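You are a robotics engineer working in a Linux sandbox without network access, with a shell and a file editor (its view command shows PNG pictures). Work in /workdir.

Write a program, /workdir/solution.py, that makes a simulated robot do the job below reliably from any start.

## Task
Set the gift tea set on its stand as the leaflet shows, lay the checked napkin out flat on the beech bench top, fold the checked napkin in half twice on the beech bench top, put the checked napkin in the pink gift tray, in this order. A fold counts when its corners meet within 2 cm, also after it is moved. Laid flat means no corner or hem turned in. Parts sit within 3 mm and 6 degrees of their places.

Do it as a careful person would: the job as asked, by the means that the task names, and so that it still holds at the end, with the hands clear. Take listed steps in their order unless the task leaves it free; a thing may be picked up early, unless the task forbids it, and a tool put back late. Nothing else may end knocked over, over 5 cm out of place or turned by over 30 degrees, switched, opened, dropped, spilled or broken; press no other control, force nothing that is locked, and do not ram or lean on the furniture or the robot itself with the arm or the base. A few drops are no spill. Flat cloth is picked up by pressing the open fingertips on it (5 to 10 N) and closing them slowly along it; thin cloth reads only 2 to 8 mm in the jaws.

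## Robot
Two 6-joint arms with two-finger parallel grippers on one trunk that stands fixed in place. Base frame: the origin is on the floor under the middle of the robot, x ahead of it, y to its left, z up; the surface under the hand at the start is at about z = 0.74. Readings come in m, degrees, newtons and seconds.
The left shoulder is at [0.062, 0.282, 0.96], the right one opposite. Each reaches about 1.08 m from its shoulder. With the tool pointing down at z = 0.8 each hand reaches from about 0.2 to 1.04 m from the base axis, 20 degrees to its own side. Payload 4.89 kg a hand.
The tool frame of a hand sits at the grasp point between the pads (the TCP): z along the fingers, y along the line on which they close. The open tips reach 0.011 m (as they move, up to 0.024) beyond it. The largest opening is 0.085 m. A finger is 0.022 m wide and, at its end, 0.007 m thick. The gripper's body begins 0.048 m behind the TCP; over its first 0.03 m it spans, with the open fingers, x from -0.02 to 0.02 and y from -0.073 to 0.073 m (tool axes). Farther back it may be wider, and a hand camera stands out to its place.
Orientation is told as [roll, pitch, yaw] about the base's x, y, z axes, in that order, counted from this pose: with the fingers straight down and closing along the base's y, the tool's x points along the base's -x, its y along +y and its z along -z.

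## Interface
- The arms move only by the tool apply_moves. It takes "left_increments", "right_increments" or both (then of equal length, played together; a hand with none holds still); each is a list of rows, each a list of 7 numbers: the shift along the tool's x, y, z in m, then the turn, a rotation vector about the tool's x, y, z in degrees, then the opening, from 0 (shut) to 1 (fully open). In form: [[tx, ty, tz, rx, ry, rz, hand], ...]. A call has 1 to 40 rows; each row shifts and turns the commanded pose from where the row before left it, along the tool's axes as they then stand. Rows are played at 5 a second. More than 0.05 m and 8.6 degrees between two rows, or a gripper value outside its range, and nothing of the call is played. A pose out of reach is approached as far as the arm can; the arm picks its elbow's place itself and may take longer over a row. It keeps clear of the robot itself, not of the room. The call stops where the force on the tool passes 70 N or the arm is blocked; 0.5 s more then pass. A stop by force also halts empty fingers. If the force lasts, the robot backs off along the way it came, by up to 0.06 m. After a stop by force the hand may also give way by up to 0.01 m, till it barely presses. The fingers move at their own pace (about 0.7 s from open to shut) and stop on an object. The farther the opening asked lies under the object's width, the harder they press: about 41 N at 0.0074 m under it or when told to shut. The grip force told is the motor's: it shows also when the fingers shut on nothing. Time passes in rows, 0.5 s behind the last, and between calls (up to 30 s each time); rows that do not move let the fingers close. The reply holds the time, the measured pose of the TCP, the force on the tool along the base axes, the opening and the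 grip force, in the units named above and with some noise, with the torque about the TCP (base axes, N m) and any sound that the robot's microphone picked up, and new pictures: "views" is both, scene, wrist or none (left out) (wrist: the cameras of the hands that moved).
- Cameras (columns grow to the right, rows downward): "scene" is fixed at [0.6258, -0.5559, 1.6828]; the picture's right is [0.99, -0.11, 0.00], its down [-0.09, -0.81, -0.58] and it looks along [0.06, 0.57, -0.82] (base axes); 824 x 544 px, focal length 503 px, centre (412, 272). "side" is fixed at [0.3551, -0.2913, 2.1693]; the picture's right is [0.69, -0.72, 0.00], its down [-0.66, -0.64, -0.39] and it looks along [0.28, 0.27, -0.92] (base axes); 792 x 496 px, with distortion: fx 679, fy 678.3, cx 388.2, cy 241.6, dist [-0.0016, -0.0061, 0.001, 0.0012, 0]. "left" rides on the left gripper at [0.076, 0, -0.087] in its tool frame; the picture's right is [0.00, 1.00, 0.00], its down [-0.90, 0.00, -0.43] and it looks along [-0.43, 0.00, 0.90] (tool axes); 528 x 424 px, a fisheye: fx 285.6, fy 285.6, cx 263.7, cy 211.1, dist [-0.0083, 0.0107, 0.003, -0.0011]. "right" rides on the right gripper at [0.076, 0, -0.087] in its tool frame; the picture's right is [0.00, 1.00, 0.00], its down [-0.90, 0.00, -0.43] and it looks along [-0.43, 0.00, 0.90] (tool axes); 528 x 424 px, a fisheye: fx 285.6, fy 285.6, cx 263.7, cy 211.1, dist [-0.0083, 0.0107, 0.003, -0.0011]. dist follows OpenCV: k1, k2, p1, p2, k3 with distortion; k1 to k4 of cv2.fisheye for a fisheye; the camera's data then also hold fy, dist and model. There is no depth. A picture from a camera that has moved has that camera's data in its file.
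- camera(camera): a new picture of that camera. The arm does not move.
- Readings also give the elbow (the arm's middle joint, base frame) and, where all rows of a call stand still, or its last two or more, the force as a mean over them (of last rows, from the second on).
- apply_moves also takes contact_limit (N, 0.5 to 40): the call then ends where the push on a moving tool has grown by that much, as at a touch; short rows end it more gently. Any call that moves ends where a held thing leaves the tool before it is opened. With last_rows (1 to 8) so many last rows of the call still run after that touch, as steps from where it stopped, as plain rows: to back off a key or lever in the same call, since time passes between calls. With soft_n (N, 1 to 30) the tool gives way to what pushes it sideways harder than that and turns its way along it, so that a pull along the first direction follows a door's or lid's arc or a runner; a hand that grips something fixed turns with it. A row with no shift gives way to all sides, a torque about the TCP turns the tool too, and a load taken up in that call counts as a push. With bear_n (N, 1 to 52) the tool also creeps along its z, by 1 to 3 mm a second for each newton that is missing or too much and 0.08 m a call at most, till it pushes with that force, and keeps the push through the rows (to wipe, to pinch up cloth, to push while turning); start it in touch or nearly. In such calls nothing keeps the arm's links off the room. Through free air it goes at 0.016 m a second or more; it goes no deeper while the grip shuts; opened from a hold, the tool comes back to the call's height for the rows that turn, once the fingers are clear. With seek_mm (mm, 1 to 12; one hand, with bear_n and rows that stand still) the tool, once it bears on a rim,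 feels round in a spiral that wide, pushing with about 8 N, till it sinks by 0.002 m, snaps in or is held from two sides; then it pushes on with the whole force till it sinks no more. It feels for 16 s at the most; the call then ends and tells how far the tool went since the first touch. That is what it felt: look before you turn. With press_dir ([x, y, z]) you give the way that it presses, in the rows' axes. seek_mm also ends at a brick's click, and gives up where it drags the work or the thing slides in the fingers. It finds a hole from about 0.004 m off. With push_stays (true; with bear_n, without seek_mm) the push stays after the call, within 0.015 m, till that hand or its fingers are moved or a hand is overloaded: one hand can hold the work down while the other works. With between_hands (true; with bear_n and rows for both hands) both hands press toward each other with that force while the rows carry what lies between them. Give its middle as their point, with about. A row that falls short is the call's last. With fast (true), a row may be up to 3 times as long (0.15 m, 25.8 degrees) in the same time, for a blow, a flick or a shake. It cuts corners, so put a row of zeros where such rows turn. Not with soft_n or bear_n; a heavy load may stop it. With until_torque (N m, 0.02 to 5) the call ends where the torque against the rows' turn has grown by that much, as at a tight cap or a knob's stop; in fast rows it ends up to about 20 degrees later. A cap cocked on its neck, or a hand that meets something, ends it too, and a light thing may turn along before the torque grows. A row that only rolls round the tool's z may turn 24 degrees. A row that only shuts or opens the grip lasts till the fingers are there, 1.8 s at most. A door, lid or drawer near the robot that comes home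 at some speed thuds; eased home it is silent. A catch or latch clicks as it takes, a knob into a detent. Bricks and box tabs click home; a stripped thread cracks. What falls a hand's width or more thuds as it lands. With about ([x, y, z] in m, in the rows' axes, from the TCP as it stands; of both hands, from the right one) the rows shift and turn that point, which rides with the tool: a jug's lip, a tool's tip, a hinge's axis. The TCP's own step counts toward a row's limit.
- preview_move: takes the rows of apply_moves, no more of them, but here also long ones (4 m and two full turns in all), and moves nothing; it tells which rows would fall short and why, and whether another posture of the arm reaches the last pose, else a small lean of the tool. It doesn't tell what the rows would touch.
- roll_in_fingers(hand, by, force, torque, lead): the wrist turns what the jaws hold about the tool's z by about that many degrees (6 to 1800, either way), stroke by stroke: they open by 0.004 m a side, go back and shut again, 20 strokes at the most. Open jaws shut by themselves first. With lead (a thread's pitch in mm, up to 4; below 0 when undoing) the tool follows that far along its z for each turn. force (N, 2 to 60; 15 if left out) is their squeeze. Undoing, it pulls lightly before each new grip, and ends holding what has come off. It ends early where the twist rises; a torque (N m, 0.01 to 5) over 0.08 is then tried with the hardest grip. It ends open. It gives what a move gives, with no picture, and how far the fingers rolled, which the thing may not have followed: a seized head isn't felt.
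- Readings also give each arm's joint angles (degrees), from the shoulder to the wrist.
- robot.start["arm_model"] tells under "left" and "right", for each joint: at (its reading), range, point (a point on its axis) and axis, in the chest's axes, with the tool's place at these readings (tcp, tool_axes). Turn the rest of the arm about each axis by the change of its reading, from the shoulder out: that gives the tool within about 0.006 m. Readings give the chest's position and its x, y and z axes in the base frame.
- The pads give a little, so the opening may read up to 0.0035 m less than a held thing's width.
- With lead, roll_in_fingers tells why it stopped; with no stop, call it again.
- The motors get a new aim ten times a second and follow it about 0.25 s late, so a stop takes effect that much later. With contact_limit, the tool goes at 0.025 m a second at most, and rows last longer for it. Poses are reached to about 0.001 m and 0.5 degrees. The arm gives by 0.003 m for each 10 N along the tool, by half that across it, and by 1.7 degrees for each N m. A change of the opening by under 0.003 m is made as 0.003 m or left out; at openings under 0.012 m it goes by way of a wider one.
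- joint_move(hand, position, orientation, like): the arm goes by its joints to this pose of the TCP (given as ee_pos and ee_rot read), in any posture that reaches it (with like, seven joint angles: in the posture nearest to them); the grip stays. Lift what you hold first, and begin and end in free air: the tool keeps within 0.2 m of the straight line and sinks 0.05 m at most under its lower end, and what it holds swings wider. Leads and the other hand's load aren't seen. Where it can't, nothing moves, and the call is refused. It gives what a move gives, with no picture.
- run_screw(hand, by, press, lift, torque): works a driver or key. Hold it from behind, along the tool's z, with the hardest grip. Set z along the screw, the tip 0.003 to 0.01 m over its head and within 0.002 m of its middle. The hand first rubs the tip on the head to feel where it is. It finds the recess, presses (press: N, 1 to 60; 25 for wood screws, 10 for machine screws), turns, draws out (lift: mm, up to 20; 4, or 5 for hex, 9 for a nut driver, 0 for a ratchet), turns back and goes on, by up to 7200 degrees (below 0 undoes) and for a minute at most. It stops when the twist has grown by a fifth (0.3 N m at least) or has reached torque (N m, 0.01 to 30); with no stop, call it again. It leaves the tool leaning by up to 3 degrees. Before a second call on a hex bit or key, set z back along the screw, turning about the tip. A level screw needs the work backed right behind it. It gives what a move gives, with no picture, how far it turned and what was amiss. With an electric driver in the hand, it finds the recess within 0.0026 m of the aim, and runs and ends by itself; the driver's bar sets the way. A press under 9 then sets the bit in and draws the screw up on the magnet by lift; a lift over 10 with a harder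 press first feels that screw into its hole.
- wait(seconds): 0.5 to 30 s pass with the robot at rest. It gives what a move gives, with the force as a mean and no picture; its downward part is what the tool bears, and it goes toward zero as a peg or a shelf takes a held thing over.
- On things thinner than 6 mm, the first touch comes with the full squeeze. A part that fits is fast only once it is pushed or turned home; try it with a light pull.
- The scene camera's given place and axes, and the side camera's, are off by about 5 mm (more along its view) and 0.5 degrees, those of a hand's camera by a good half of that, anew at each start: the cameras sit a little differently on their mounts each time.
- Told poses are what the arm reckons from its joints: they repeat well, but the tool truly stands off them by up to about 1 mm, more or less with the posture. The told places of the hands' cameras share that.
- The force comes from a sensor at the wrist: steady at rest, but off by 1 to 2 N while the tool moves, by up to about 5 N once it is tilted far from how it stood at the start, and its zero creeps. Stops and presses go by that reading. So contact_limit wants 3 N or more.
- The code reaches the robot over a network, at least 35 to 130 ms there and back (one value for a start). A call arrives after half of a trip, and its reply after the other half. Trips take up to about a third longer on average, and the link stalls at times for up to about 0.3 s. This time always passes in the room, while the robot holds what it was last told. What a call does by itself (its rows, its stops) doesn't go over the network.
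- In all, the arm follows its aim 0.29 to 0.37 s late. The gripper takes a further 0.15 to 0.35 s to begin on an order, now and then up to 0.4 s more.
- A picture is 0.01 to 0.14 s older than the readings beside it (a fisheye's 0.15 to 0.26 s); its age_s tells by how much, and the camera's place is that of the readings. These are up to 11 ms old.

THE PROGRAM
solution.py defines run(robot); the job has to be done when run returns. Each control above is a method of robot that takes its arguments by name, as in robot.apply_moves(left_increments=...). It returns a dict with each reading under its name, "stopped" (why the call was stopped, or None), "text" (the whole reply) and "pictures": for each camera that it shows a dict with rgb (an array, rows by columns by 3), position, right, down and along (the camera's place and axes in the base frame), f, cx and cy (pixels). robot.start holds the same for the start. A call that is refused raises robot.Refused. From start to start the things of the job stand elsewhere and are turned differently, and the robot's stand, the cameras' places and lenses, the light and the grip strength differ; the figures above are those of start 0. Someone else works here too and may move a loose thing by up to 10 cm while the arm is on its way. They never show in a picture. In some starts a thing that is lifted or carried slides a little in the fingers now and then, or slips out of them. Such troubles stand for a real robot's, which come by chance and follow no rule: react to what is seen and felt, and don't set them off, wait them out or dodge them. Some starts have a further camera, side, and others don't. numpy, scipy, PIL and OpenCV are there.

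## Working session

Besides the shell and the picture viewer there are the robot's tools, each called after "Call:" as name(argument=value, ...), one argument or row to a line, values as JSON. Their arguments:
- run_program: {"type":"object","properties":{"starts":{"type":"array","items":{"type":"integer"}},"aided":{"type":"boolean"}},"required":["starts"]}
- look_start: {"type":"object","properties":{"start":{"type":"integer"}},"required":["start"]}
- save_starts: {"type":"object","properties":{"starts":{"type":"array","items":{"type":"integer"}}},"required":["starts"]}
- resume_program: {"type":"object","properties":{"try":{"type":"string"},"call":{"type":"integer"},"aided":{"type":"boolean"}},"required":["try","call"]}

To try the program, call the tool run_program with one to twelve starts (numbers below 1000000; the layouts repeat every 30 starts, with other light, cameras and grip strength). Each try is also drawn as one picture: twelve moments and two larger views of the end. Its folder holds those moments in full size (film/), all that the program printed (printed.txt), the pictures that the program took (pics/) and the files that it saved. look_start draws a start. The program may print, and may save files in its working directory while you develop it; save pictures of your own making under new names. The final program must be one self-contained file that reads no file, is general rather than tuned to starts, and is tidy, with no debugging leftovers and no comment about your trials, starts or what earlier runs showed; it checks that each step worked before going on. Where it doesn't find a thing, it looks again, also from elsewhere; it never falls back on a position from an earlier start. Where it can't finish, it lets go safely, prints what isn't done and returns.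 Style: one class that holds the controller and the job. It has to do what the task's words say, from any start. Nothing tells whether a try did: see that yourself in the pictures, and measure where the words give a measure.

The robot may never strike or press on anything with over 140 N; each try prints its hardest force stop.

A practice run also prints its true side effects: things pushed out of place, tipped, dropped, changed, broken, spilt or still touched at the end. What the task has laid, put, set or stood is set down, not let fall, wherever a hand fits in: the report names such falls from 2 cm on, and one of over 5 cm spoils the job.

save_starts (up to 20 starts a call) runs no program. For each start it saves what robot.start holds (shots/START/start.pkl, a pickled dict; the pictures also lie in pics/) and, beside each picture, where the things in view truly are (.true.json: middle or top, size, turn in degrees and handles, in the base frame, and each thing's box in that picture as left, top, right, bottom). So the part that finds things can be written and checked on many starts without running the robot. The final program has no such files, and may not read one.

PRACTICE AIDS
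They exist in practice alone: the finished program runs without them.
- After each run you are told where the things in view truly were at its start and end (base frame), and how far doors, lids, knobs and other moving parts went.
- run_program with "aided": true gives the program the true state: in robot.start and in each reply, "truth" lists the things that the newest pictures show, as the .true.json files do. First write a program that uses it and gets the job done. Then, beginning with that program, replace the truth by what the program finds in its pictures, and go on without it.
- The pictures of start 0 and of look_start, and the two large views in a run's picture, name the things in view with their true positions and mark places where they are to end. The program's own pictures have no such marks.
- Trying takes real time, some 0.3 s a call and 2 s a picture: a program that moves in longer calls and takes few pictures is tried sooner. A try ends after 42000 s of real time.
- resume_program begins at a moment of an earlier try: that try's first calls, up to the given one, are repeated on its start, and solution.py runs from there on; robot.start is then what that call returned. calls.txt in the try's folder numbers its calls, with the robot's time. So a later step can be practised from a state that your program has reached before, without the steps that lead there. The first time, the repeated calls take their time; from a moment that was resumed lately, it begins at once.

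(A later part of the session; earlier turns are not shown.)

```bash
cd /workdir; cat src/f_cloth.py
```

```text
    # ------------------------------------------------------------------ seeing the napkin

    def outline(self, pictures, middle, half, cell):
        """The napkin round middle as seen from above: its border in steps of 1 mm, anticlockwise; or None."""
        image, seen, places = self.plan_view(pictures, middle - half, middle + half, cell, BENCH + 0.002)
        on_bench = (places[..., 0] > self.front) & (places[..., 1] > self.right_edge)
        mask = self.cloth_mask(image, seen & on_bench, cell)
        if not mask.any():
            return None
        cells = cv2.findContours(mask.astype(np.uint8), cv2.RETR_EXTERNAL, cv2.CHAIN_APPROX_NONE)[0][0][:, 0, ::-1]
        border = gaussian_filter1d(places[cells[:, 0], cells[:, 1]], 0.0012 / cell, axis=0, mode="wrap")
        border = border if np.cross(border, np.roll(border, -1, 0))[:, 2].sum() > 0 else border[::-1]
        way = np.r_[0, np.cumsum(np.linalg.norm(np.diff(border, axis=0), axis=1))]
        border = np.column_stack([np.interp(np.arange(0, way[-1], 0.001), way, column) for column in border.T])
        seen[[0, -1]] = seen[:, [0, -1]] = False
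        (xx, xy), (_, yy) = (np.gradient(slope) for slope in np.gradient(tones(image, 0.002 / cell)[0]))
        weave = (xx - yy + 2j * xy) ** 2 / (np.hypot(xx - yy, 2 * xy) + 1e-9)
        inner = grown(mask, -0.005 / cell)
        return {"border": border, "area": mask.sum() * cell ** 2, "middle": level(places[mask].mean(0), BENCH),
                "cut": places[mask & grown(~seen & on_bench, 3)], "inner": places[inner], "weave": weave[inner],
                "hidden": places[~seen | ~on_bench][::3]}

    def see_napkin(self, hands=("right", "left"), distance=0.44, whole=True):
        """The napkin's outline, from further viewpoints until all of it is in the pictures."""
        pictures, target, view = [], self.napkin, None
        for attempt in range(4):
            if target is not None:
                picture = self.look(hands, target, distance if attempt == 0 else 0.34, tilts=(5, 18, 30, 42))
                pictures += [picture] if picture else []
                view = self.outline(pictures, self.napkin, 0.36, 0.00125)
            if view is None and whole:
                pictures = self.overview(0.04 * attempt)
                view = self.outline(pictures, np.array([0.65, 0.0, BENCH]), 0.6, 0.002)
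            if view is not None:
                self.napkin = view["middle"]
                if len(view["cut"]) < 10 or not whole:
                    break
                target = level(view["cut"][len(view["cut"]) // 2] + self.napkin, 2 * BENCH) / 2
        if view is None:
            raise Trouble("the napkin was not found")
        return view

    @staticmethod
    def line_through(points):
        middle = points.mean(0)
        direction = np.linalg.svd(points - middle, full_matrices=False)[2][0]
        return middle, direction * np.sign(direction @ (points[-1] - points[0]))

    @staticmethod
    def crossing(a, b):
        return a[0] + a[1] * np.cross(b[0] - a[0], b[1])[2] / np.cross(a[1], b[1])[2]

    @staticmethod
    def along_checks(view, point, direction):
        """1 if the checks round the point run along the direction, -1 if they run slantwise to it."""
        weave = view["weave"][np.linalg.norm(view["inner"] - point, axis=1) < 0.02]
        return (weave.sum() * (direction[0] - 1j * direction[1]) ** 4).real / (np.abs(weave).sum() + 1e-9)

    def corners(self, view):
        """Corners of the napkin that lie free: right angles of the border whose legs follow the checks."""
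        border, found = view["border"], []
        for near, far in ((5, 26), (15, 42)):
            legs = [np.roll(border, -s * far, 0) - np.roll(border, -s * near, 0) for s in (1, -1)]
            opening = np.degrees(np.arctan2(np.cross(*legs)[:, 2], (legs[0] * legs[1]).sum(1)))
            crooked = 2 * (far - near) - 1000 * sum(np.linalg.norm(leg, axis=1) for leg in legs)
            chord = np.linalg.norm(np.roll(border, near, 0) - np.roll(border, -near, 0), axis=1)
            cost = np.abs(opening - 90) / 20 + crooked / 1.5
            candidates = np.flatnonzero(cost < 1.3)
            for i in candidates[np.argsort(cost[candidates] + 0.3 * chord[candidates] / (0.001 * near))]:
                lines = [self.line_through(border[(i + s * np.arange(near, far)) % len(border)]) for s in (1, -1)]
                point, inward = self.crossing(*lines), unit(lines[0][1] + lines[1][1])
                if any(np.linalg.norm(point - corner["point"]) < 0.025 for corner in found):
                    continue
                aligned = -self.along_checks(view, point + 0.027 * inward, inward)
                around = border[(i + np.arange(-20, 21)) % len(border)]
                tip = around[(around @ inward).argmin()]
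                hidden = len(view["hidden"]) and np.linalg.norm(view["hidden"] - tip, axis=1).min() < 0.012
                if aligned > 0.25 and not hidden:
                    found.append({"point": point, "tip": tip, "inward": inward, "hems": [line[1] for line in lines], "index": i,
                                  "quality": aligned - 0.3 * cost[i] - 20 * np.linalg.norm(point - tip)})
        return sorted(found, key=lambda corner: -corner["quality"])

    def quadrangle(self, view):
        """The four-sided figure that the border follows: its corners, how much each lacks, and the deepest bay."""
        border = view["border"]
        middle, yaw, sides = rectangle(border)
        lines, stretches = [], []
        for k in range(4):
            out, along = heading(yaw + 90 * k), heading(yaw + 90 * k + 90)
            depth, offset = sides[k % 2] / 2 - (border - middle) @ out, (border - middle) @ along
            stretch = (np.abs(offset) < max(0.03, sides[1 - k % 2] / 2 - 0.035)) & (depth < min(sides) / 2)
            if stretch.sum() < 40 or min(sides) < 0.07:
                return None
            points = border[stretch][np.argsort(offset[stretch])]
            keep = np.ones(len(points), bool)
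            for _ in range(3):
                line = self.line_through(points[keep])
                inside = (points - line[0]) @ np.cross(UP, line[1])
                keep = inside <= max(0.002, np.median(inside))
            lines.append(line)
            stretches.append(np.column_stack([points, inside]))
        points = np.array([self.crossing(a, b) for a, b in zip(lines, lines[1:] + lines[:1])])
        lack, stretches = np.linalg.norm(border - points[:, None], axis=-1).min(1), np.vstack(stretches)
        apart = (np.linalg.norm(stretches[:, None, :3] - points, axis=-1) > 0.015 + 1.6 * lack).all(1)
        return {"points": points, "lack": lack, "bay": np.full(4, stretches[apart, 3].max(initial=0.0)),
                "sides": np.linalg.norm(np.roll(points, -1, 0) - points, axis=1)}

    def see_closely(self, points, targets):
        """The figure with about these corners, in their order, from close looks straight down at the targets."""
        pictures = [self.look(SIDE, target, 0.22, tilts=(0, 12, 25)) for target in targets]
        view = self.outline([picture for picture in pictures if picture], points.mean(0), 0.25, 0.0008)
        shape = view and len(view["cut"]) < 10 and self.quadrangle(view) or self.quadrangle(self.see_napkin())
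        first = shape and np.linalg.norm(shape["points"] - points[0], axis=1).argmin()
        return shape and {key: np.roll(shape[key], -first, 0) for key in shape}

    def spots(self, view):
        """Where the napkin can be pinched: its corners, then other points at which the border sticks out."""
        border, spots = view["border"], self.corners(view)
        ahead, behind = np.roll(border, -18, 0) - border, np.roll(border, 18, 0) - border
        sharpness = np.cross(ahead, behind)[:, 2] / 0.018 ** 2
        for i in np.argsort(-sharpness):
            if sharpness[i] > -0.1 and all(np.linalg.norm(border[i] - spot["tip"]) > 0.04 for spot in spots):
                spots.append({"point": border[i], "tip": border[i], "inward": unit(np.cross(UP, ahead[i] - behind[i])),
                              "hems": [unit(ahead[i]), unit(behind[i])], "index": i, "quality": 0.3 * sharpness[i] - 1})
        return spots

    def hem_pairs(self, view, spots):
        """Pairs of spots, anticlockwise, with the border's length between them; those most likely joined by a hem first."""
        border, pairs = view["border"], []
        hemlike = [self.along_checks(view, point, unit(ahead - behind))
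                   for point, ahead, behind in zip(border[::10], np.roll(border, -6, 0)[::10], np.roll(border, 6, 0)[::10])]
        for a, b in itertools.permutations(spots, 2):
            steps = (b["index"] - a["index"]) % len(border)
            if 0.15 < np.linalg.norm(a["point"] - b["point"]) < 0.315 and steps < 400:
                passed = sum(25 < (spot["index"] - a["index"]) % len(border) < steps - 25 for spot in spots if spot["quality"] > -0.4)
                rank = a["quality"] + b["quality"] - 0.009 * max(0, abs(steps - 290) - 10) - 0.3 * passed
                rank += 0.7 * np.take(hemlike, a["index"] // 10 + np.arange(2, steps // 10 - 1), mode="wrap").mean()
                pairs.append((rank, a, b, steps / 1000))
        return sorted(pairs, key=lambda pair: -pair[0])

    # ------------------------------------------------------------------ handling the napkin

    def pinch_poses(self, spot, axes):
        """Poses above the spot, with the fingers down astride the napkin's border, and with them shut."""
        half = GATHER / 2 + 0.003
        down = self.touching(level(spot["tip"] + (GATHER - half) * spot["inward"], BENCH + 0.004), axes, 2 * half / JAWS)
        return (down[0] + 0.08 * UP, axes), down, (down[0] + (half - 0.006) * spot["inward"], axes)

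    def pinch_ways(self, hand, spot, leans=(0, 20, -20)):
        """Tool axes with which that hand can pinch there; to peel off a top layer, the outer finger stands lower."""
        sides = [s * np.cross(UP, spot["inward"]) for s in (1, -1)]
        ways = [turn(sides[1], 10 * self.peeling) @ tool(side, side, lean) for lean in leans for side in sides]
        return [axes for axes in ways if all(reach(hand, *pose) for pose in self.pinch_poses(spot, axes))
                and self.clear({hand: self.pinch_poses(spot, axes)[1]}, 0.5)]

    def tip_offset(self, hand, spot, radius):
        """How far the napkin's tip lies from the spot, as that hand's camera sees it; None if not within the radius."""
        view = self.outline([self.shoot(hand)], spot["tip"], 0.07, 0.0007)
        offsets = view["border"] - spot["tip"] if view else np.ones((1, 3))
        offsets = offsets[np.linalg.norm(offsets, axis=1) < radius + 0.003]
        if len(offsets) < 10:
            return None
        offset = offsets[np.argmin(offsets @ spot["inward"] + 0.4 * np.abs(offsets @ np.cross(UP, spot["inward"])))]
        self.log('offset',hand,offset,spot['tip'])
        return level(offset) if np.linalg.norm(offset) < radius else None

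    def pinch(self, grips, exact=False):
        """Pinches the napkin (hand -> spot, axes); the inner finger stays where it is set down.

        Unless the spots are exact, they are corrected by a look from close by."""
        self.travel({hand: self.pinch_poses(*grip)[0] for hand, grip in grips.items()}, 0.5, BENCH + 0.08)
        poses = {}
        for hand, (spot, axes) in grips.items():
            offset = self.tip_offset(hand, spot, 0.022)
            if offset is None:
                raise Trouble("the napkin is not where it was seen")
            poses[hand] = self.pinch_poses({**spot, "tip": spot["tip"] + offset * (not exact)}, axes)
        self.move({hand: [self.to(opening=(GATHER + 0.006) / JAWS), self.to(down[0] + 0.02 * UP), self.to(*down, rows=2)]
                   for hand, (_, down, _) in poses.items()}, 0.03)
        self.gather({hand: shut[0] - down[0] for hand, (_, down, shut) in poses.items()}, 7)

    def gather(self, shifts, force):
        """Presses the open fingertips on the cloth, shuts them slowly as the hands shift, and lifts a little."""
        self.move({hand: [self.to(rows=4), self.to(self.pose(hand)[0] + shift, opening=0.12, rows=4), self.to(opening=0)]
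                   for hand, shift in shifts.items()}, bear_n=force)
        self.move({hand: [self.to(self.pose(hand)[0] + 0.015 * UP, rows=2)] for hand in shifts})
        self.log('pinched',{h:self.width(h) for h in shifts})
        if not all(self.holding(hand) for hand in shifts):
            raise Trouble("a pinch came up empty")

    def fetch(self, view):
        """Pinches the napkin well inside its border, wherever it lies, and brings it to the free strip of the bench."""
        points = view["inner"][::40]
        room = np.minimum(np.linalg.norm(points[:, None] - view["border"][::4], axis=-1).min(1),
                          np.abs(box_gap(points - UP / 2, self.tray, TRAY)))
        self.park(*SIDE)
        for point, hand, lean, bearing in itertools.product(points[np.argsort(0.1 * points[:, 0] - room)[:60:10]], ("right", "left"), (0, 20, 35), (180, 0)):
            above, down = (self.touching(level(point, BENCH + z), tool(heading(bearing), heading(180), lean), 0.5) for z in (0.05, 0.0))
            if self.carriable([{hand: above}, {hand: down}]) and self.clear({hand: down}, 0.5, tray=False) and self.route({hand: above}):
                self.log('fetch',point,lean,hand,bearing)
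                self.travel({hand: above}, 0.5)
                self.go(hand, self.to(*down), step=0.004, contact_limit=3)
                self.gather({hand: np.zeros(3)}, 5)
                self.go(hand, self.to(level(self.pose(hand)[0] - [0.1, 0, 0], BENCH + 0.2)), step=0.03)
                return self.put_down()
        raise Trouble("the napkin is out of reach")

    def follow(self, stations, step=0.03):
        self.move({hand: [self.to(*station[hand]) for station in stations] for hand in stations[0]}, step)

    @staticmethod
    def release(station, back=0.045):
        """Stations by which leaning hands lift the upper finger off the cloth and draw the lower one out from under it."""
        return [{hand: (p + 0.015 * np.sign(axes[2, 1]) * axes[:, 1] - out * unit(level(axes[:, 2])) + up * UP, axes)
                 for hand, (p, axes) in station.items()} for out, up in ((0, 0), (back, 0.003), (back, 0.045))]

    def let_go(self, station, retreat, back=0.045):
        """Opens the hands that stand at the station, and withdraws them to the retreat."""
        opened, out, raised = self.release(station, back)
        self.move({hand: [self.to(level(station[hand][0], opened[hand][0][2]), opening=0.1), self.to(*opened[hand], 0.35, 2),
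                          self.to(rows=3), self.to(*out[hand], rows=4), self.to(*raised[hand], rows=2), self.to(*retreat[hand])]
                   for hand in station})

    def put_down(self):
        """Brings whatever cloth the hands still hold back onto the bench and lets go of it there."""
        holders = [hand for hand in SIDE if self.holding(hand)]
        with contextlib.suppress(Trouble):
            if holders and max(self.pose(hand)[0][2] for hand in holders) > BENCH + 0.07:
                if len(holders) == 1:
                    self.go(OTHER[holders[0]], self.to(opening=0.4), self.to(rows=3))
                    self.park(OTHER[holders[0]])
                self.napkin = np.array([self.front + 0.2, self.lane, BENCH])
                places = {hand: self.napkin + [0.1, 0.1 * SIDE[hand] * (len(holders) - 1), 0.035] for hand in holders}
                self.move({hand: [self.to(level(places[hand], BENCH + 0.22), tool(self.pose(hand)[1][:, 0])),
                                  self.to(places[hand])] for hand in holders}, 0.03)
        for hand in SIDE:
            with contextlib.suppress(Trouble):
                if self.opening[hand] < 0.3 or self.pose(hand)[0][2] < BENCH + 0.06:
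                    with contextlib.suppress(Trouble):
                        self.go(hand, self.to(self.pose(hand)[0] + 0.01 * UP))
                    self.go(hand, self.to(opening=max(0.4, self.opening[hand])), self.to(rows=3))
                    self.go(hand, self.to(self.pose(hand)[0] + 0.05 * UP, rows=3))

    def spread_stations(self, sides, gap, style):
        """Stations of both hands as they hang the napkin before the bench's edge and draw it onto the top."""
        hang_bearing, hang_lean, diagonal, lean, beyond = style

        def station(x, z, share):
            poses = {}
            for hand, side in sides.items():
                s, roll = SIDE[hand], diagonal * share
                axes = tool(side * heading(s * (90 + roll)), heading(s * (hang_bearing + share * (diagonal - hang_bearing))),
                            hang_lean + share * (lean - hang_lean))
                poses[hand] = self.touching(np.array([self.front + x + share * beyond, self.lane + s * gap / 2, BENCH + z]), axes)
            return poses

        return [station(*step) for step in ((0.12, 0.31, 0), (-0.05, 0.31, 0), (-0.05, 0.2, 0), (0.03, 0.17, 0), (0.14, 0.1, 0.3),
                                            (0.24, 0.035, 0.75), (0.305, 0.008, 1), (0.325, 0.005, 1))]

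    def plan_spread(self, grips, hems):
        """How to spread the napkin from these pinches, with the hems that lead from each to the other; or None."""
        sides = {hand: -np.sign(grips[hand][1][:, 0] @ hems[hand]) for hand in SIDE}
        poses = {hand: self.pinch_poses(*grip)[2] for hand, grip in grips.items()}
        tips = {hand: p + TIP * axes[:, 2] for hand, (p, axes) in poses.items()}
        across, middle = level(tips["left"] - tips["right"]), (tips["left"] + tips["right"]) / 2
        gap = min(np.linalg.norm(across), 0.22)
        middle = np.array([np.clip(middle[0], self.front + 0.12, self.front + 0.3), self.lane - 0.02, BENCH + 0.22])
        rise = [{hand: (p + 0.04 * UP, axes) for hand, (p, axes) in poses.items()}, {}]
        for hand, side in sides.items():
            out = SIDE[hand] * unit(across)
            rise[1][hand] = self.touching(middle + out * gap / 2, tool(side * out, out, 20))
        if not self.free(poses) or not self.carriable(rise):
            return None
        ends, hangs = ((45, 45), (30, 42), (45, 32), (15, 35), (60, 35)), ((90, 30), (45, 35), (10, 30))
        for end, beyond, hang in itertools.product(ends, (self.beyond, 0), hangs):
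            stations = self.spread_stations(sides, 0.25, (*hang, *end, beyond))
            way = rise[1:] + stations + self.release(stations[-1]) + stations[4:5]
            if all(map(self.clear, way[-5:-1])) and self.carriable(way) and self.rehearse(rise[:1] + way):
                return sides, rise, (*hang, *end, beyond), gap
        return None

    def spread(self, sides, rise, style, gap):
        """With the napkin in both hands: pulls it straight between them and lays it out."""
        self.follow(rise + self.spread_stations(sides, gap, style)[:1], 0.04)
        pulls = []
        for gap in (gap, *np.arange(gap + 0.01, 0.272, 0.008)):
            self.follow(self.spread_stations(sides, gap, style)[:1])
            self.move({hand: [self.to(rows=4)] for hand in SIDE})
            pulls.append((self.force("right") - self.force("left"))[1] / 2)
            if pulls[-1] - np.median(pulls) > 1.0:
                break
        self.log('gap',gap,np.array(pulls),style,sides)
        stations = self.spread_stations(sides, gap - 0.004, style)
        self.follow(stations[1:3], 0.035)
        self.follow(stations[3:], 0.025)
        self.let_go(stations[-1], stations[4])
        self.napkin = np.array([self.front + 0.2, self.lane, BENCH])

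    def spread_by_pair(self, pairs, crosswise):
        """Spreads the napkin from the ends of a hem that lies straight. False if there is none in reach.

        A hem that lies across the bench is preferred if crosswise, else one that runs away from the robot."""
        choices = []
        for rank, a, b, length in pairs:
            if np.linalg.norm(a["point"] - b["point"]) > max(0.88 * length, 0.22) and rank > pairs[0][0] - 0.9:
                for ends in (((a, 0), (b, 1)), ((b, 1), (a, 0))):
                    across = unit(ends[0][0]["point"] - ends[1][0]["point"])[1]
                    bonus = 0.15 * (ends[0][0] is a) + (0.2 if crosswise else -0.8) * abs(across) + 0.1 * across
                    choices += [(rank + bonus, dict(zip(SIDE, ends)))] * int(across > -0.4)
        for rank, ends in sorted(choices, key=lambda choice: -choice[0])[:10]:
            for both in itertools.product(*(self.pinch_ways(hand, ends[hand][0]) for hand in SIDE)):
                grips = {hand: (ends[hand][0], axes) for hand, axes in zip(SIDE, both)}
                plan = self.plan_spread(grips, {hand: spot["hems"][leg] for hand, (spot, leg) in ends.items()})
                if plan:
                    self.log('pair',rank,[(c['tip'],round(c['quality'],2)) for c,_ in ends.values()])
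                    self.pinch(grips)
                    self.spread(*plan)
                    return True
        return False

    def draw_out(self, leads, view):
        """The right hand draws the napkin along the bench by one of these corners (spot, hem) and keeps hold of it."""
        self.park("left")
        for (spot, hem), x, bearing in itertools.product(leads, (0.17, 0.24), (90, 60, 120)):
            goal = np.array([self.front + x, max(self.lane - 0.15, self.right_edge + 0.12), BENCH])
            twist = Rotation.from_rotvec(swing(hem, heading(bearing))).as_matrix()
            moved = {**spot, "tip": goal, "inward": twist @ spot["inward"]}
            taut = np.linalg.norm(view["border"] - goal, axis=1).max() > 0.31
            path = [(0.12, 0.06)] if taut else [(0.27, 0.25), (0.27, 0.38), (0.2, 0.24), (0.09, 0.09)]
            for axes in self.pinch_ways("right", spot):
                above, _, shut = self.pinch_poses(spot, axes)
                end = tool(twist @ axes[:, 0])
                stations = [(shut[0] + 0.05 * UP, axes), *(self.touching(goal + [0, y, z], end) for y, z in path),
                            (self.pinch_poses(moved, end)[2][0] + 0.012 * UP, end)]
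                stations = [{"right": pose} for pose in stations]
                if self.carriable(stations) and self.route({"right": above}, BENCH + 0.08):
                    self.log('draw',spot['tip'],spot['quality'],taut,bearing)
                    self.pinch({"right": (spot, axes)})
                    self.follow(stations, 0.03)
                    self.napkin = goal + [0, 0.17, 0]
                    return (moved, end), twist @ hem
        raise Trouble("the napkin is out of reach")

    def spread_by_second(self, grip, hem):
        """With one corner in the right hand: the left takes the corner that trails behind it, and both spread the napkin."""
        held, choices = grip[0]["tip"] + GATHER * grip[0]["inward"], []
        for spot in self.spots(self.see_napkin(["left"], 0.38, whole=False)):
            chord = level(held - spot["point"])
            leg = min(spot["hems"], key=lambda leg: angle(leg, chord))
            if 0.17 < np.linalg.norm(chord) < 0.31:
                choices.append((spot["quality"] - 10 * abs(np.linalg.norm(chord) - 0.27) - angle(leg, chord) / 60, spot, leg))
        for _, spot, leg in sorted(choices, key=lambda choice: -choice[0])[:4]:
            for axes in self.pinch_ways("left", spot):
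                plan = self.plan_spread({"left": (spot, axes), "right": grip}, {"left": leg, "right": hem})
                if plan and self.route({"left": self.pinch_poses(spot, axes)[0]}, BENCH + 0.08):
                    self.log('second',_,spot['tip'],spot['quality'])
                    self.pinch({"left": (spot, axes)})
                    self.spread(*plan)
                    return
        raise Trouble("no second corner is in reach")

    def settle(self, spot, stroke, bend, layers=1):
        """Strokes a curled corner outward with the open fingers, presses it down and bends its crease back with half a pinch."""
        corner, inward, opening, ways = spot["tip"], spot["inward"], 0.034 / JAWS, []
        for hand, side, lean in itertools.product(SIDE, (1, -1), (0, 20, -20)):
            axes = tool(side * np.cross(UP, inward), np.cross(UP, inward), lean)
            poses = [self.touching(level(corner + (0.027 + d) * inward, BENCH + z), axes, opening)
                     for d, z in ((stroke, 0.04), (stroke, 0.0015 + 0.0035 * layers), (0, 0.0035 + 0.0015 * layers))]
            if all(reach(hand, *pose) for pose in poses) and self.clear({hand: poses[2]}, opening):
                ways.append((self.effort(hand, poses[0]) + 5 * abs(lean), hand, poses))
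        if not ways:
            raise Trouble("a corner of the napkin is out of reach")
        _, hand, poses = min(ways, key=lambda way: way[0])
        self.travel({hand: poses[0]}, opening, BENCH + 0.05)
        self.go(hand, self.to(*poses[1], rows=3), self.to(*poses[2]), step=0.008)
        self.go(hand, self.to(rows=5), self.to(self.pose(hand)[0] + bend / 2 * inward, opening=opening - bend / JAWS, rows=2),
                self.to(rows=3), bear_n=7)
        self.go(hand, self.to(self.pose(hand)[0] + 0.04 * UP, rows=4))

    def settle_corners(self, shape, which, layers):
        for i in which:
            self.settle(self.corner_of(shape["points"], i), 0.02 + 2 * min(shape["lack"][i], 0.04), 0.011, layers)

    @staticmethod
    def corner_of(points, i):
        return {"tip": points[i], "inward": unit(unit(points[i - 1] - points[i]) + unit(points[(i + 1) % 4] - points[i]))}

    def flatten(self, shape, slack):
        """Strokes the corners of the spread napkin out. Returns them once none is turned in; None if one stays so."""
        far = shape["points"][:, 0] > shape["points"][:, 0].mean()
        curled = far | (shape["lack"] > 0.014)
        for stroke in range(4):
            self.settle_corners(shape, np.flatnonzero(curled), 1)
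            worst, shape = shape["lack"].max(), self.see_closely(shape["points"], shape["points"])
            if not self.spread_out(shape, slack + 0.003):
                break
            curled = shape["lack"] > np.where(far, 0.0145, 0.0115) + slack / 2 - 0.001 * (stroke == 0)
            self.log('close',shape['points'],shape['lack'],shape['sides']); self.nap('close')
            if not curled.any():
                return shape["points"]
            if stroke and shape["lack"].max() > max(0.018, worst - 0.003):
                break
        return None

    @staticmethod
    def spread_out(shape, slack):
        """Whether this figure is that of the whole napkin, give or take its corners."""
        return (shape and shape["bay"].max() < 0.008 + slack and np.abs(shape["sides"] - NAPKIN).max() < 0.011 + slack
                and shape["lack"].max() < 0.042)

    def open_up(self, view, stalled):
        """Spreads the napkin once, from the likeliest ends of a hem; the longer it has stayed the same, the more freely."""
        spots, crumpled = self.spots(view), view["area"] < 0.06
        self.peeling = crumpled and stalled % 2 == 1
        pairs = self.hem_pairs(view, spots)
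        likely = [pair for pair in pairs if not crumpled or pair[0] > 0.1 + 0.5 * stalled]
        if not self.spread_by_pair(likely, crumpled or stalled % 2 == 0):
            leads = [min((a, a["hems"][0]), (b, b["hems"][1]), key=lambda lead: lead[0]["tip"][1]) for rank, a, b, _ in pairs[:3] if rank > -0.3]
            leads += [(spot, hem) for spot in spots for hem in spot["hems"]]
            self.spread_by_second(*self.draw_out(leads[stalled % 4:], view))

    def lay_out(self):
        """Gets the napkin to lie flat, and returns its four corners."""
        stalled, troubles, area = 0, 0, 0.0
        for attempt in range(40):
            if troubles > 8 or self.reading["time_s"] > TIME_LIMIT:
                break
            try:
                view, slack, self.peeling = self.see_napkin(), min(0.0006 * attempt, 0.008), False
                shape = self.quadrangle(view)
                self.log('area',round(view['area']/0.09,3),shape and (shape['lack'],round(shape['bay'][0],4),shape['sides']))
                if self.spread_out(shape, slack):
                    points = self.flatten(shape, slack)
                    if points is not None:
                        return points
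                    view = self.see_napkin()
                if troubles % 4 == 3 or box_gap(view["middle"], self.tray, TRAY) < 0.02:
                    self.fetch(view)
                    area = 0.0
                else:
                    stalled, area = stalled + 1 if abs(view["area"] - area) < 0.12 * area else 0, view["area"]
                    self.open_up(view, stalled)
                troubles = 0
            except (Trouble, ValueError) as trouble:
                self.log('TROUBLE',repr(trouble))
                troubles += 1
                self.put_down()
        raise TimeoutError("the napkin could not be laid flat")

    def make_room(self):
        """Chooses the strip of bench for the napkin, farther back on a near bench, and slides the empty tray out of it."""
        ends = [place[0][1] - np.abs(turn(UP, place[1])[1, :2]) @ size[:2] for place, size in ((self.stand, STAND), (self.board, BOARD))]
        self.lane, self.beyond = min(ends[0] - 0.235, ends[1] - 0.22, 0.0), np.clip(0.435 - self.front, 0, 0.05)
        self.park("left")
        view, corner = self.see_napkin(), np.array([self.front + self.beyond + 0.565, self.right_edge + 0.135, BENCH])
        if box_gap(view["middle"], self.tray, TRAY) < 0:
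            self.slide_tray((corner - [0.2, 0, 0], 0.0), np.zeros((0, 3)))
            self.fetch(self.see_napkin())
            view = self.see_napkin()
        border = view["border"][::10]
        self.slide_tray((corner, 0.0), border[box_gap(border, self.tray, TRAY) > 0])
```

```bash
cd /workdir; cat src/g_fold.py src/h_job.py; cat dev/m15.py
```

```text
    # ------------------------------------------------------------------ folding the napkin

    def fold_arc(self, hand, start, a, b, end):
        """Poses that carry a pinched point in an arc from a to b."""
        arc = np.radians(np.linspace(0, 180, 9)[1:])
        points = [level(a + (b - a) * (1 - np.cos(t)) / 2, BENCH + 0.008 + 0.32 * np.linalg.norm(b - a) * np.sin(t)) for t in arc]
        return [self.touching(point, pose[1]) for point, pose in zip(points, between(hand, start, end, np.minimum(arc / 2.7, 1)))]

    def landing_ways(self, hand, point, out, outer):
        """Costs and poses of a hand that leans out over the point with that finger (1 or -1) below."""
        ways = [(2 * (45 - lean) + abs(tilt), self.touching(point, turn(out, tilt) @ tool(outer * np.cross(UP, out), out, lean)))
                for lean in (45, 32, 20) for tilt in (0, 15, -15, 30, -30)]
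        return [(cost, pose) for cost, pose in ways
                if all(reach(hand, *station[hand]) and self.clear(station) for station in [{hand: pose}, *self.release({hand: pose})])]

    def plan_fold(self, points):
        """Grips, targets and stations that carry the first two corners over onto the opposite ones; or None.

        The parts in the fingers unroll onto these corners; the pinches draw the napkin a little toward themselves."""
        hands = ("left", "right") if points[0, 1] > points[1, 1] else ("right", "left")
        spots, targets = ([self.corner_of(points, i) for i in pair] for pair in ((0, 1), (3, 2)))
        held = [level(spot["tip"] + GATHER * spot["inward"], BENCH + 0.012) for spot in spots]
        back = unit(points[0] - points[3])
        targets = [{**target, "tip": target["tip"] + 0.008 * target["inward"] + 0.003 * back} for target in targets]
        landings = [level(target["tip"] + UNROLL[hand] * target["inward"] + 0.0035 * back, BENCH + 0.008)
                    for hand, target in zip(hands, targets)]
        plans = []
        for fingers in itertools.product((1, -1), repeat=2):
            starts = [[(4 * angle(axes[:, 2], -UP), self.touching(point, axes)) for axes in self.pinch_ways(hand, spot, (0, 15, -15, 30, -30))
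                       if finger * axes[:, 1] @ spot["inward"] > 0] for hand, spot, point, finger in zip(hands, spots, held, fingers)]
            ends = [self.landing_ways(hand, point, -target["inward"], finger)
                    for hand, target, point, finger in zip(hands, targets, landings, fingers)]
            starts, ends = (sorted(((a[0] + b[0], dict(zip(hands, (a[1], b[1])))) for a, b in itertools.product(*ways)),
                                   key=lambda pair: pair[0]) for ways in (starts, ends))
            starts = itertools.islice((pair for pair in starts if self.free(pair[1])), 6)
            ends = itertools.islice((pair for pair in ends if all(map(self.free, [pair[1], *self.release(pair[1])]))), 5)
            plans += [(a[0] + b[0], a[1], b[1]) for a, b in itertools.product(starts, ends)]
        for _, start, end in sorted(plans, key=lambda plan: plan[0]):
            arcs = [self.fold_arc(hand, start[hand], a, b, end[hand]) for hand, a, b in zip(hands, held, landings)]
            stations = [start, *(dict(zip(hands, pair)) for pair in zip(*arcs))]
            way = [*stations, *self.release(end), stations[4]]
            if all(abs(turns(hand, start[hand], end[hand])[1]) < 150 for hand in SIDE) and self.carriable(way) and self.rehearse(way):
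                self.log('plan',round(_),[(h,round(angle(start[h][1][:,2],-UP)),round(angle(end[h][1][:,2],-UP))) for h in hands])
                return {hand: (spot, start[hand][1]) for hand, spot in zip(hands, spots)}, dict(zip(hands, targets)), stations
        return None

    def aim_fold(self, targets, stations):
        """These last stations of the first fold, shifted toward where the corners below lie by now."""
        offsets = {hand: self.tip_offset(hand, target, 0.028) for hand, target in targets.items()}
        self.nap('aim')
        aimed = [{hand: (p if offsets[hand] is None else p + offsets[hand], axes) for hand, (p, axes) in station.items()}
                 for station in stations]
        self.log('aimed',self.carriable(aimed + self.release(aimed[-1])))
        return aimed if self.carriable(aimed + self.release(aimed[-1])) else stations

    def see_folded(self, sides, slacks, close=False):
        """The folded napkin's figure, the edge with the first fold first; its length and width must be about these."""
        shape = self.quadrangle(self.see_napkin())
        if shape:
            first = np.argmax((shape["points"] + np.roll(shape["points"], -1, 0)) @ self.spine)
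            points = np.roll(shape["points"], -first, 0)
            shape = self.see_closely(points, (points[:2] + points[:1:-1]) / 2) if close else {key: np.roll(shape[key], -first, 0) for key in shape}
        self.log('folded',shape and (shape['sides'],shape['lack'],np.round(shape['bay'],4)))
        if not shape or (np.abs(shape["sides"].reshape(2, 2) - sides) > np.add(slacks, self.leniency)).any():
            raise Trouble("the napkin's edges do not meet")
        return shape

    @staticmethod
    def right_first(shape):
        """Corners of the folded napkin in the order: right loose, right on the first fold, left on it, left loose."""
        points = shape["points"]
        return points[[2, 1, 0, 3] if points[1, 1] < points[0, 1] else [3, 0, 1, 2]]

    def fold_first(self):
        """Lays the napkin out and folds it in half, if possible toward the robot."""
        points = self.lay_out()
        self.log('flat',points); self.frame=None; self.nap('flat')
        for corners in sorted((np.roll(points, -edge, 0) for edge in range(4)), key=lambda c: (c[3] - c[0])[0])[::3]:
            plan = self.plan_fold(corners)
            if plan:
                break
        else:
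            self.open_up(self.see_napkin(), 0)
            raise Trouble("the arms do not reach for the first fold")
        grips, targets, stations = plan
        self.pinch(grips, exact=True)
        self.nap('pinched')
        self.follow(stations[:7] + 2 * stations[6:7], 0.02)
        landing = self.aim_fold(targets, stations[7:])
        self.follow(landing, 0.02)
        self.nap('landed')
        self.let_go(landing[-1], stations[4])
        self.nap('released')
        self.napkin, self.spine = (corners.mean(0) + corners[2:].mean(0)) / 2, unit(corners[0] - corners[3])
        self.settle_corners(self.see_folded((NAPKIN, NAPKIN / 2), 0.025), (2, 3), 2)
        self.nap('settled')
        self.length = self.see_folded((NAPKIN, NAPKIN / 2), (0.013, 0.009), close=True)["sides"][::2].mean()

    def shove(self, point, direction, goal, goal_direction):
        """Presses the open fingertips on the folded napkin and slides it along the bench with them."""
        ways = []
        for side, lean in itertools.product((1, -1), (0, 15, -15)):
            start, end = (self.touching(level(p, BENCH + 0.005), tool(side * d, d, lean), 1.0) for p, d in ((point, direction), (goal, goal_direction)))
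            stations = [{"right": pose} for pose in (self.aloft(start, BENCH + 0.05), start, end, self.aloft(end, BENCH + 0.05))]
            if self.carriable(stations) and self.clear(stations[1], 1.0) and self.clear(stations[2], 1.0):
                ways.append((self.effort("right", start) + 10 * abs(lean), stations))
        if not ways:
            raise Trouble("the arm does not reach to slide the napkin")
        above, start, end, _ = (station["right"] for station in min(ways, key=lambda way: way[0])[1])
        self.travel({"right": above}, 1.0, BENCH + 0.05)
        self.go("right", self.to(*start, rows=3))
        self.go("right", self.to(rows=8), self.to(*end), self.to(rows=2), step=0.012, degrees=2, bear_n=4)
        self.go("right", self.to(self.pose("right")[0] + 0.05 * UP, rows=4))

    def slide_to_edge(self, x, overhang):
        """Slides the folded napkin to that x, till its right end hangs over the bench's edge.

        Returns the point where that end is to be taken, the length beyond it, the way to the left end, and that end."""
        edge, length = self.right_edge - 0.011, self.length
        self.park("left")
        for attempt in range(4):
            points = self.right_first(self.see_folded((length - 0.025, NAPKIN / 2), (0.04, 0.02), close=attempt > 0 and length > 0.2))
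            along = unit(points[2:].sum(0) - points[:2].sum(0))
            far_end = points[3] + 0.45 * (points[2] - points[3])
            on_bench = (far_end[1] - edge + 0.004) / along[1]
            self.log('depth',length-on_bench,length,along)
            self.frame=(points[3],unit(points[3]-points[0]),unit(points[2]-points[3])); self.nap('before' if length>0.2 else 'slid')
            missing = overhang - (length - on_bench)
            if abs(missing) < 0.005 and abs(far_end[0] - x) < 0.03 and along[1] > 0.99:
                return level(far_end - on_bench * along, BENCH + 0.002), length - on_bench, along, far_end
            goal = np.array([x, edge + 0.065 - overhang - min(0.1 * missing, 0.005), BENCH])
            self.park("left")
            self.shove(points[2:].mean(0) - (length - 0.065) * along, along, goal, heading(90))
            self.napkin = goal + (length / 2 - 0.065) * heading(90)
        raise Trouble("the napkin could not be slid over the edge")

    @staticmethod
    def leaning(point, along, side, pitch, opening=0.0):
        """Station of the right hand with its lower fingertip at the point, leaning by pitch toward along."""
        axes = tool(side * np.cross(UP, along), along, pitch)
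        return {"right": (point - tip_reach(opening) * axes[:, 2] + opening * JAWS / 2 * np.sign(axes[2, 1]) * axes[:, 1], axes)}

    def carry_from_edge(self, grip, along, path, pitches, back):
        """Takes the overhanging end by its faces, turns it over on the path (way along, height, share of the turn) and lets go."""
        for final, first, side in itertools.product(pitches, (-72, -62), (1, -1)):
            scoop = [self.leaning(grip - out * along + z * UP, along, side, first, opening) for out, z, opening in
                     ((0.06, 0.1, 0.8), (0.06, -0.042, 0.8), (0, -0.042, 0.8), (0, -0.012, 0.8), (0, -0.002, 0.4), (0, 0, 0))]
            stations = [self.leaning(grip + way * along + z * UP, along, side, first + share * (final - first)) for way, z, share in path]
            leaving = self.release(stations[-1], back)
            if (self.carriable(scoop + stations + leaving) and all(self.clear(station, tray=False) for station in stations + leaving)
                    and self.rehearse(scoop + stations + leaving)):
                self.log('turning',first,final,side)
                break
        else:
            raise Trouble("the arm does not reach to carry the napkin from the edge")
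        self.travel(scoop[0], 0.8)
        if self.go("right", *(self.to(*station["right"]) for station in scoop[1:3]), step=0.006, contact_limit=12):
            self.go("right", self.to(*scoop[0]["right"]))
            raise Trouble("the hand met something at the bench's edge")
        self.go("right", *(self.to(*station["right"], opening, 4) for station, opening in zip(scoop[3:], (0.8, 0.4, 0))), self.to(rows=3))
        self.log('edge grip',self.width('right'),self.force('right'))
        if not self.holding("right"):
            raise Trouble("the napkin's end was missed")
        self.follow(stations, 0.02); self.nap('arc')
        self.let_go(stations[-1], leaving[-1], back)

    def fold_second(self):
        """Folds the right end of the once folded napkin onto the left one, and presses the loose corners down."""
        grip, depth, along, far_end = self.slide_to_edge(self.napkin[0], 0.017)
        chord = (far_end - grip) @ along - depth - 0.007
        path = [(chord * (1 - np.cos(t)) / 2, 0.011 * (1 - np.cos(t)) / 2 + 0.42 * chord * np.sin(t), np.interp(t, (0.3, 2.7), (0, 1)))
                for t in np.radians(np.linspace(0, 180, 13)[1:])]
        self.carry_from_edge(grip, along, path, (50, 40, 30), 0.045)
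        self.nap('released2')
        self.napkin = far_end - NAPKIN / 4 * along
        self.settle(self.corner_of(self.right_first(self.see_folded(NAPKIN / 2, 0.03)), 3), 0.0, 0.0)
        self.nap('smoothed')
        self.length = self.see_folded(NAPKIN / 2, 0.012)["sides"][::2].mean()

    def put_in_tray(self):
        """Takes the napkin by its second fold at the bench's edge and turns it over into the tray, slid up behind it."""
        x = self.front + 0.1
        grip, _, along, far_end = self.slide_to_edge(x, 0.022)
        cloth = np.linspace(grip, far_end, 8)[:, None] + np.outer(np.linspace(-0.082, 0.082, 8), np.cross(UP, along))
        self.slide_tray((level(far_end + (TRAY[0] + 0.03) * along, BENCH), bearing_of(along) - 90), cloth.reshape(-1, 3))
        grip, depth, along, _ = self.slide_to_edge(x, 0.022)
        if abs(np.cross(along, self.tray[0] - grip)[2]) > 0.018:
            raise Trouble("the tray does not stand behind the napkin")
        end = (self.tray[0] - grip) @ along + NAPKIN / 4 - depth
        path = [(0.01, 0.04, 0.1), (0.05, 0.08, 0.3), (0.12, 0.1, 0.55), (0.19, 0.095, 0.8), (0.25, 0.07, 1), (end - 0.015, 0.055, 1), (end, 0.016, 1)]
        self.carry_from_edge(grip, along, path, (43, 35, 25), 0.03)
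        self.nap('loaded')
        self.check_tray()

    def check_tray(self):
        """Makes sure that the napkin lies within the tray's walls and is still folded."""
        self.napkin = self.tray[0]
        try:
            points = self.see_folded(NAPKIN / 2 - 0.002, 0.0105)["points"]
        except Trouble:
            points = self.see_folded(NAPKIN / 2, 0.0105, close=True)["points"]
        self.see_tray()
        self.log('in tray',(points - self.tray[0]) @ turn(UP, self.tray[1]))
        if np.abs((points - self.tray[0]) @ turn(UP, self.tray[1])).max() > TRAY[0]:
            raise Trouble("the napkin does not lie in the tray")

    # ------------------------------------------------------------------ the job

    def pack_napkin(self):
        """Folds the napkin and puts it into the tray. A step that fails is repeated once; then all is begun anew."""
        steps, done, failures = (self.make_room, self.fold_first, self.fold_second, self.put_in_tray), 0, []
        while done < len(steps):
            try:
                steps[done]()
                done += 1
            except (Trouble, ValueError) as trouble:
                self.log('TROUBLE step',done,repr(trouble))
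                if len(failures) == 14 or self.reading["time_s"] > TIME_LIMIT:
                    raise
                self.put_down()
                failures.append(done)
                self.leniency = 0.0005 * len(failures)
                done = 0 if failures[-2:] == [done, done] else done

    def return_tray(self):
        """Slides the tray back to where it stood, if it was moved."""
        if self.tray_home:
            self.park("left")
            self.slide_tray(self.tray_home, np.zeros((0, 3)), (90, 0, 180, 270))

    def succeeds(self, step, otherwise):
        """Does a step. If it fails, lets go of what the hands hold and prints what is not done."""
        try:
            step()
            return True
        except Exception as trouble:
            self.log(__import__('traceback').format_exc())
            print(f"Not done: {otherwise} ({trouble}).")
            if self.reading["left_gripper_force"] > 8 and self.opening["left"] > 0.1:
                self.let_go_part()
            self.put_down()
        return False

    def run(self):
        """Does the steps of the job in their order, then looks whether all of it still holds."""
        if self.succeeds(self.begin_tea, "the tea set is not on its stand, and the napkin is not folded"):
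            self.tag='cloth'
            packed = self.succeeds(self.pack_napkin, "the napkin is not folded and in the tray")
            self.succeeds(self.return_tray, "the tray is not back in its place")
            if packed:
                self.succeeds(self.check_tray, "the napkin no longer lies folded in the tray")
            self.nap('end'); self.tag=''
            self.heap = self.heap[:0]
            self.succeeds(self.set_tea, "the tea set is no longer in place on its stand")
        self.succeeds(lambda: self.park(*SIDE), "the hands are not clear of the bench")
def main(j):
    t=j.reading.get('time_s') or 0
    if 'left_ee_pos' not in j.reading: j.reading=j.robot.wait(seconds=0.5); t=j.reading['time_s']
    key=min(STATES,key=lambda k:abs(k-t)); j.__dict__.update(pickle.loads(base64.b64decode(STATES[key]))); j.tag='cloth'; j.leniency=0.003
    V=VARIANT; length=j.length; edge=j.right_edge-0.011
    points=j.right_first(j.see_folded((length-0.025,NAPKIN/2),(0.04,0.02),close=True))
    along=unit(points[2:].sum(0)-points[:2].sum(0)); across=unit(points[2]-points[3])
    far_end=points[3]+V.get('share',0.45)*(points[2]-points[3]); on_bench=(far_end[1]-edge+0.004)/along[1]
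    j.frame=(points[3],unit(points[3]-points[0]),across); j.nap('before')
    grip,depth=level(far_end-on_bench*along,BENCH+0.002),length-on_bench
    chord=(far_end-grip)@along-depth-0.007
    path=[(chord*(1-np.cos(t))/2,0.011*(1-np.cos(t))/2+V.get('high',0.42)*chord*np.sin(t),np.interp(t,(0.3,2.7),(0,1)),t) for t in np.radians(np.linspace(0,180,13)[1:])]
    first,final,side=-72,50,1
    scoop=[j.leaning(grip-out*along+z*UP,along,side,first,o) for out,z,o in ((0.06,0.1,0.8),(0.06,-0.042,0.8),(0,-0.042,0.8),(0,-0.012,0.8),(0,-0.002,0.4),(0,0,0))]
    stations=[]
    for way,z,share,t in path:
        point=grip+way*along+z*UP-across*V.get('over',0)*np.interp(t,(0.5,1.5,2.85,np.pi),(0,1,1,0))
        p,axes=j.leaning(point,along,side,first+share*(final-first))['right']
        R=turn(np.cross(UP,across),V.get('roll',0)*np.interp(t,(1.2,2.2,2.85,np.pi),(0,1,1,0)))
        stations.append({'right':(point+R@(p-point),R@axes)})
    j.travel(scoop[0],0.8); j.follow(scoop[1:3],0.015)
    j.go("right",*(j.to(*s["right"],o,4) for s,o in zip(scoop[3:],(0.8,0.4,0))),j.to(rows=3)); j.nap('gripped')
    if V.get('trace'):
        for a,b in ((0,3),(3,6),(6,8),(8,9),(9,10),(10,11),(11,12)): j.follow(stations[a:b],0.02); j.nap('s%d'%b)
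    else: j.follow(stations,0.02); j.nap('arc')
    j.let_go(stations[-1],j.release(stations[-1])[-1]); j.nap('released2'); j.napkin=far_end-NAPKIN/4*along
    j.settle(j.corner_of(j.right_first(j.see_folded(NAPKIN/2,0.03)),3),0.0,0.0); j.nap('smoothed')
    for l in open('log.txt'):
        if 'REL' in l or 'folded' in l: print(l.split(' ',2)[2].strip()[:95])
```

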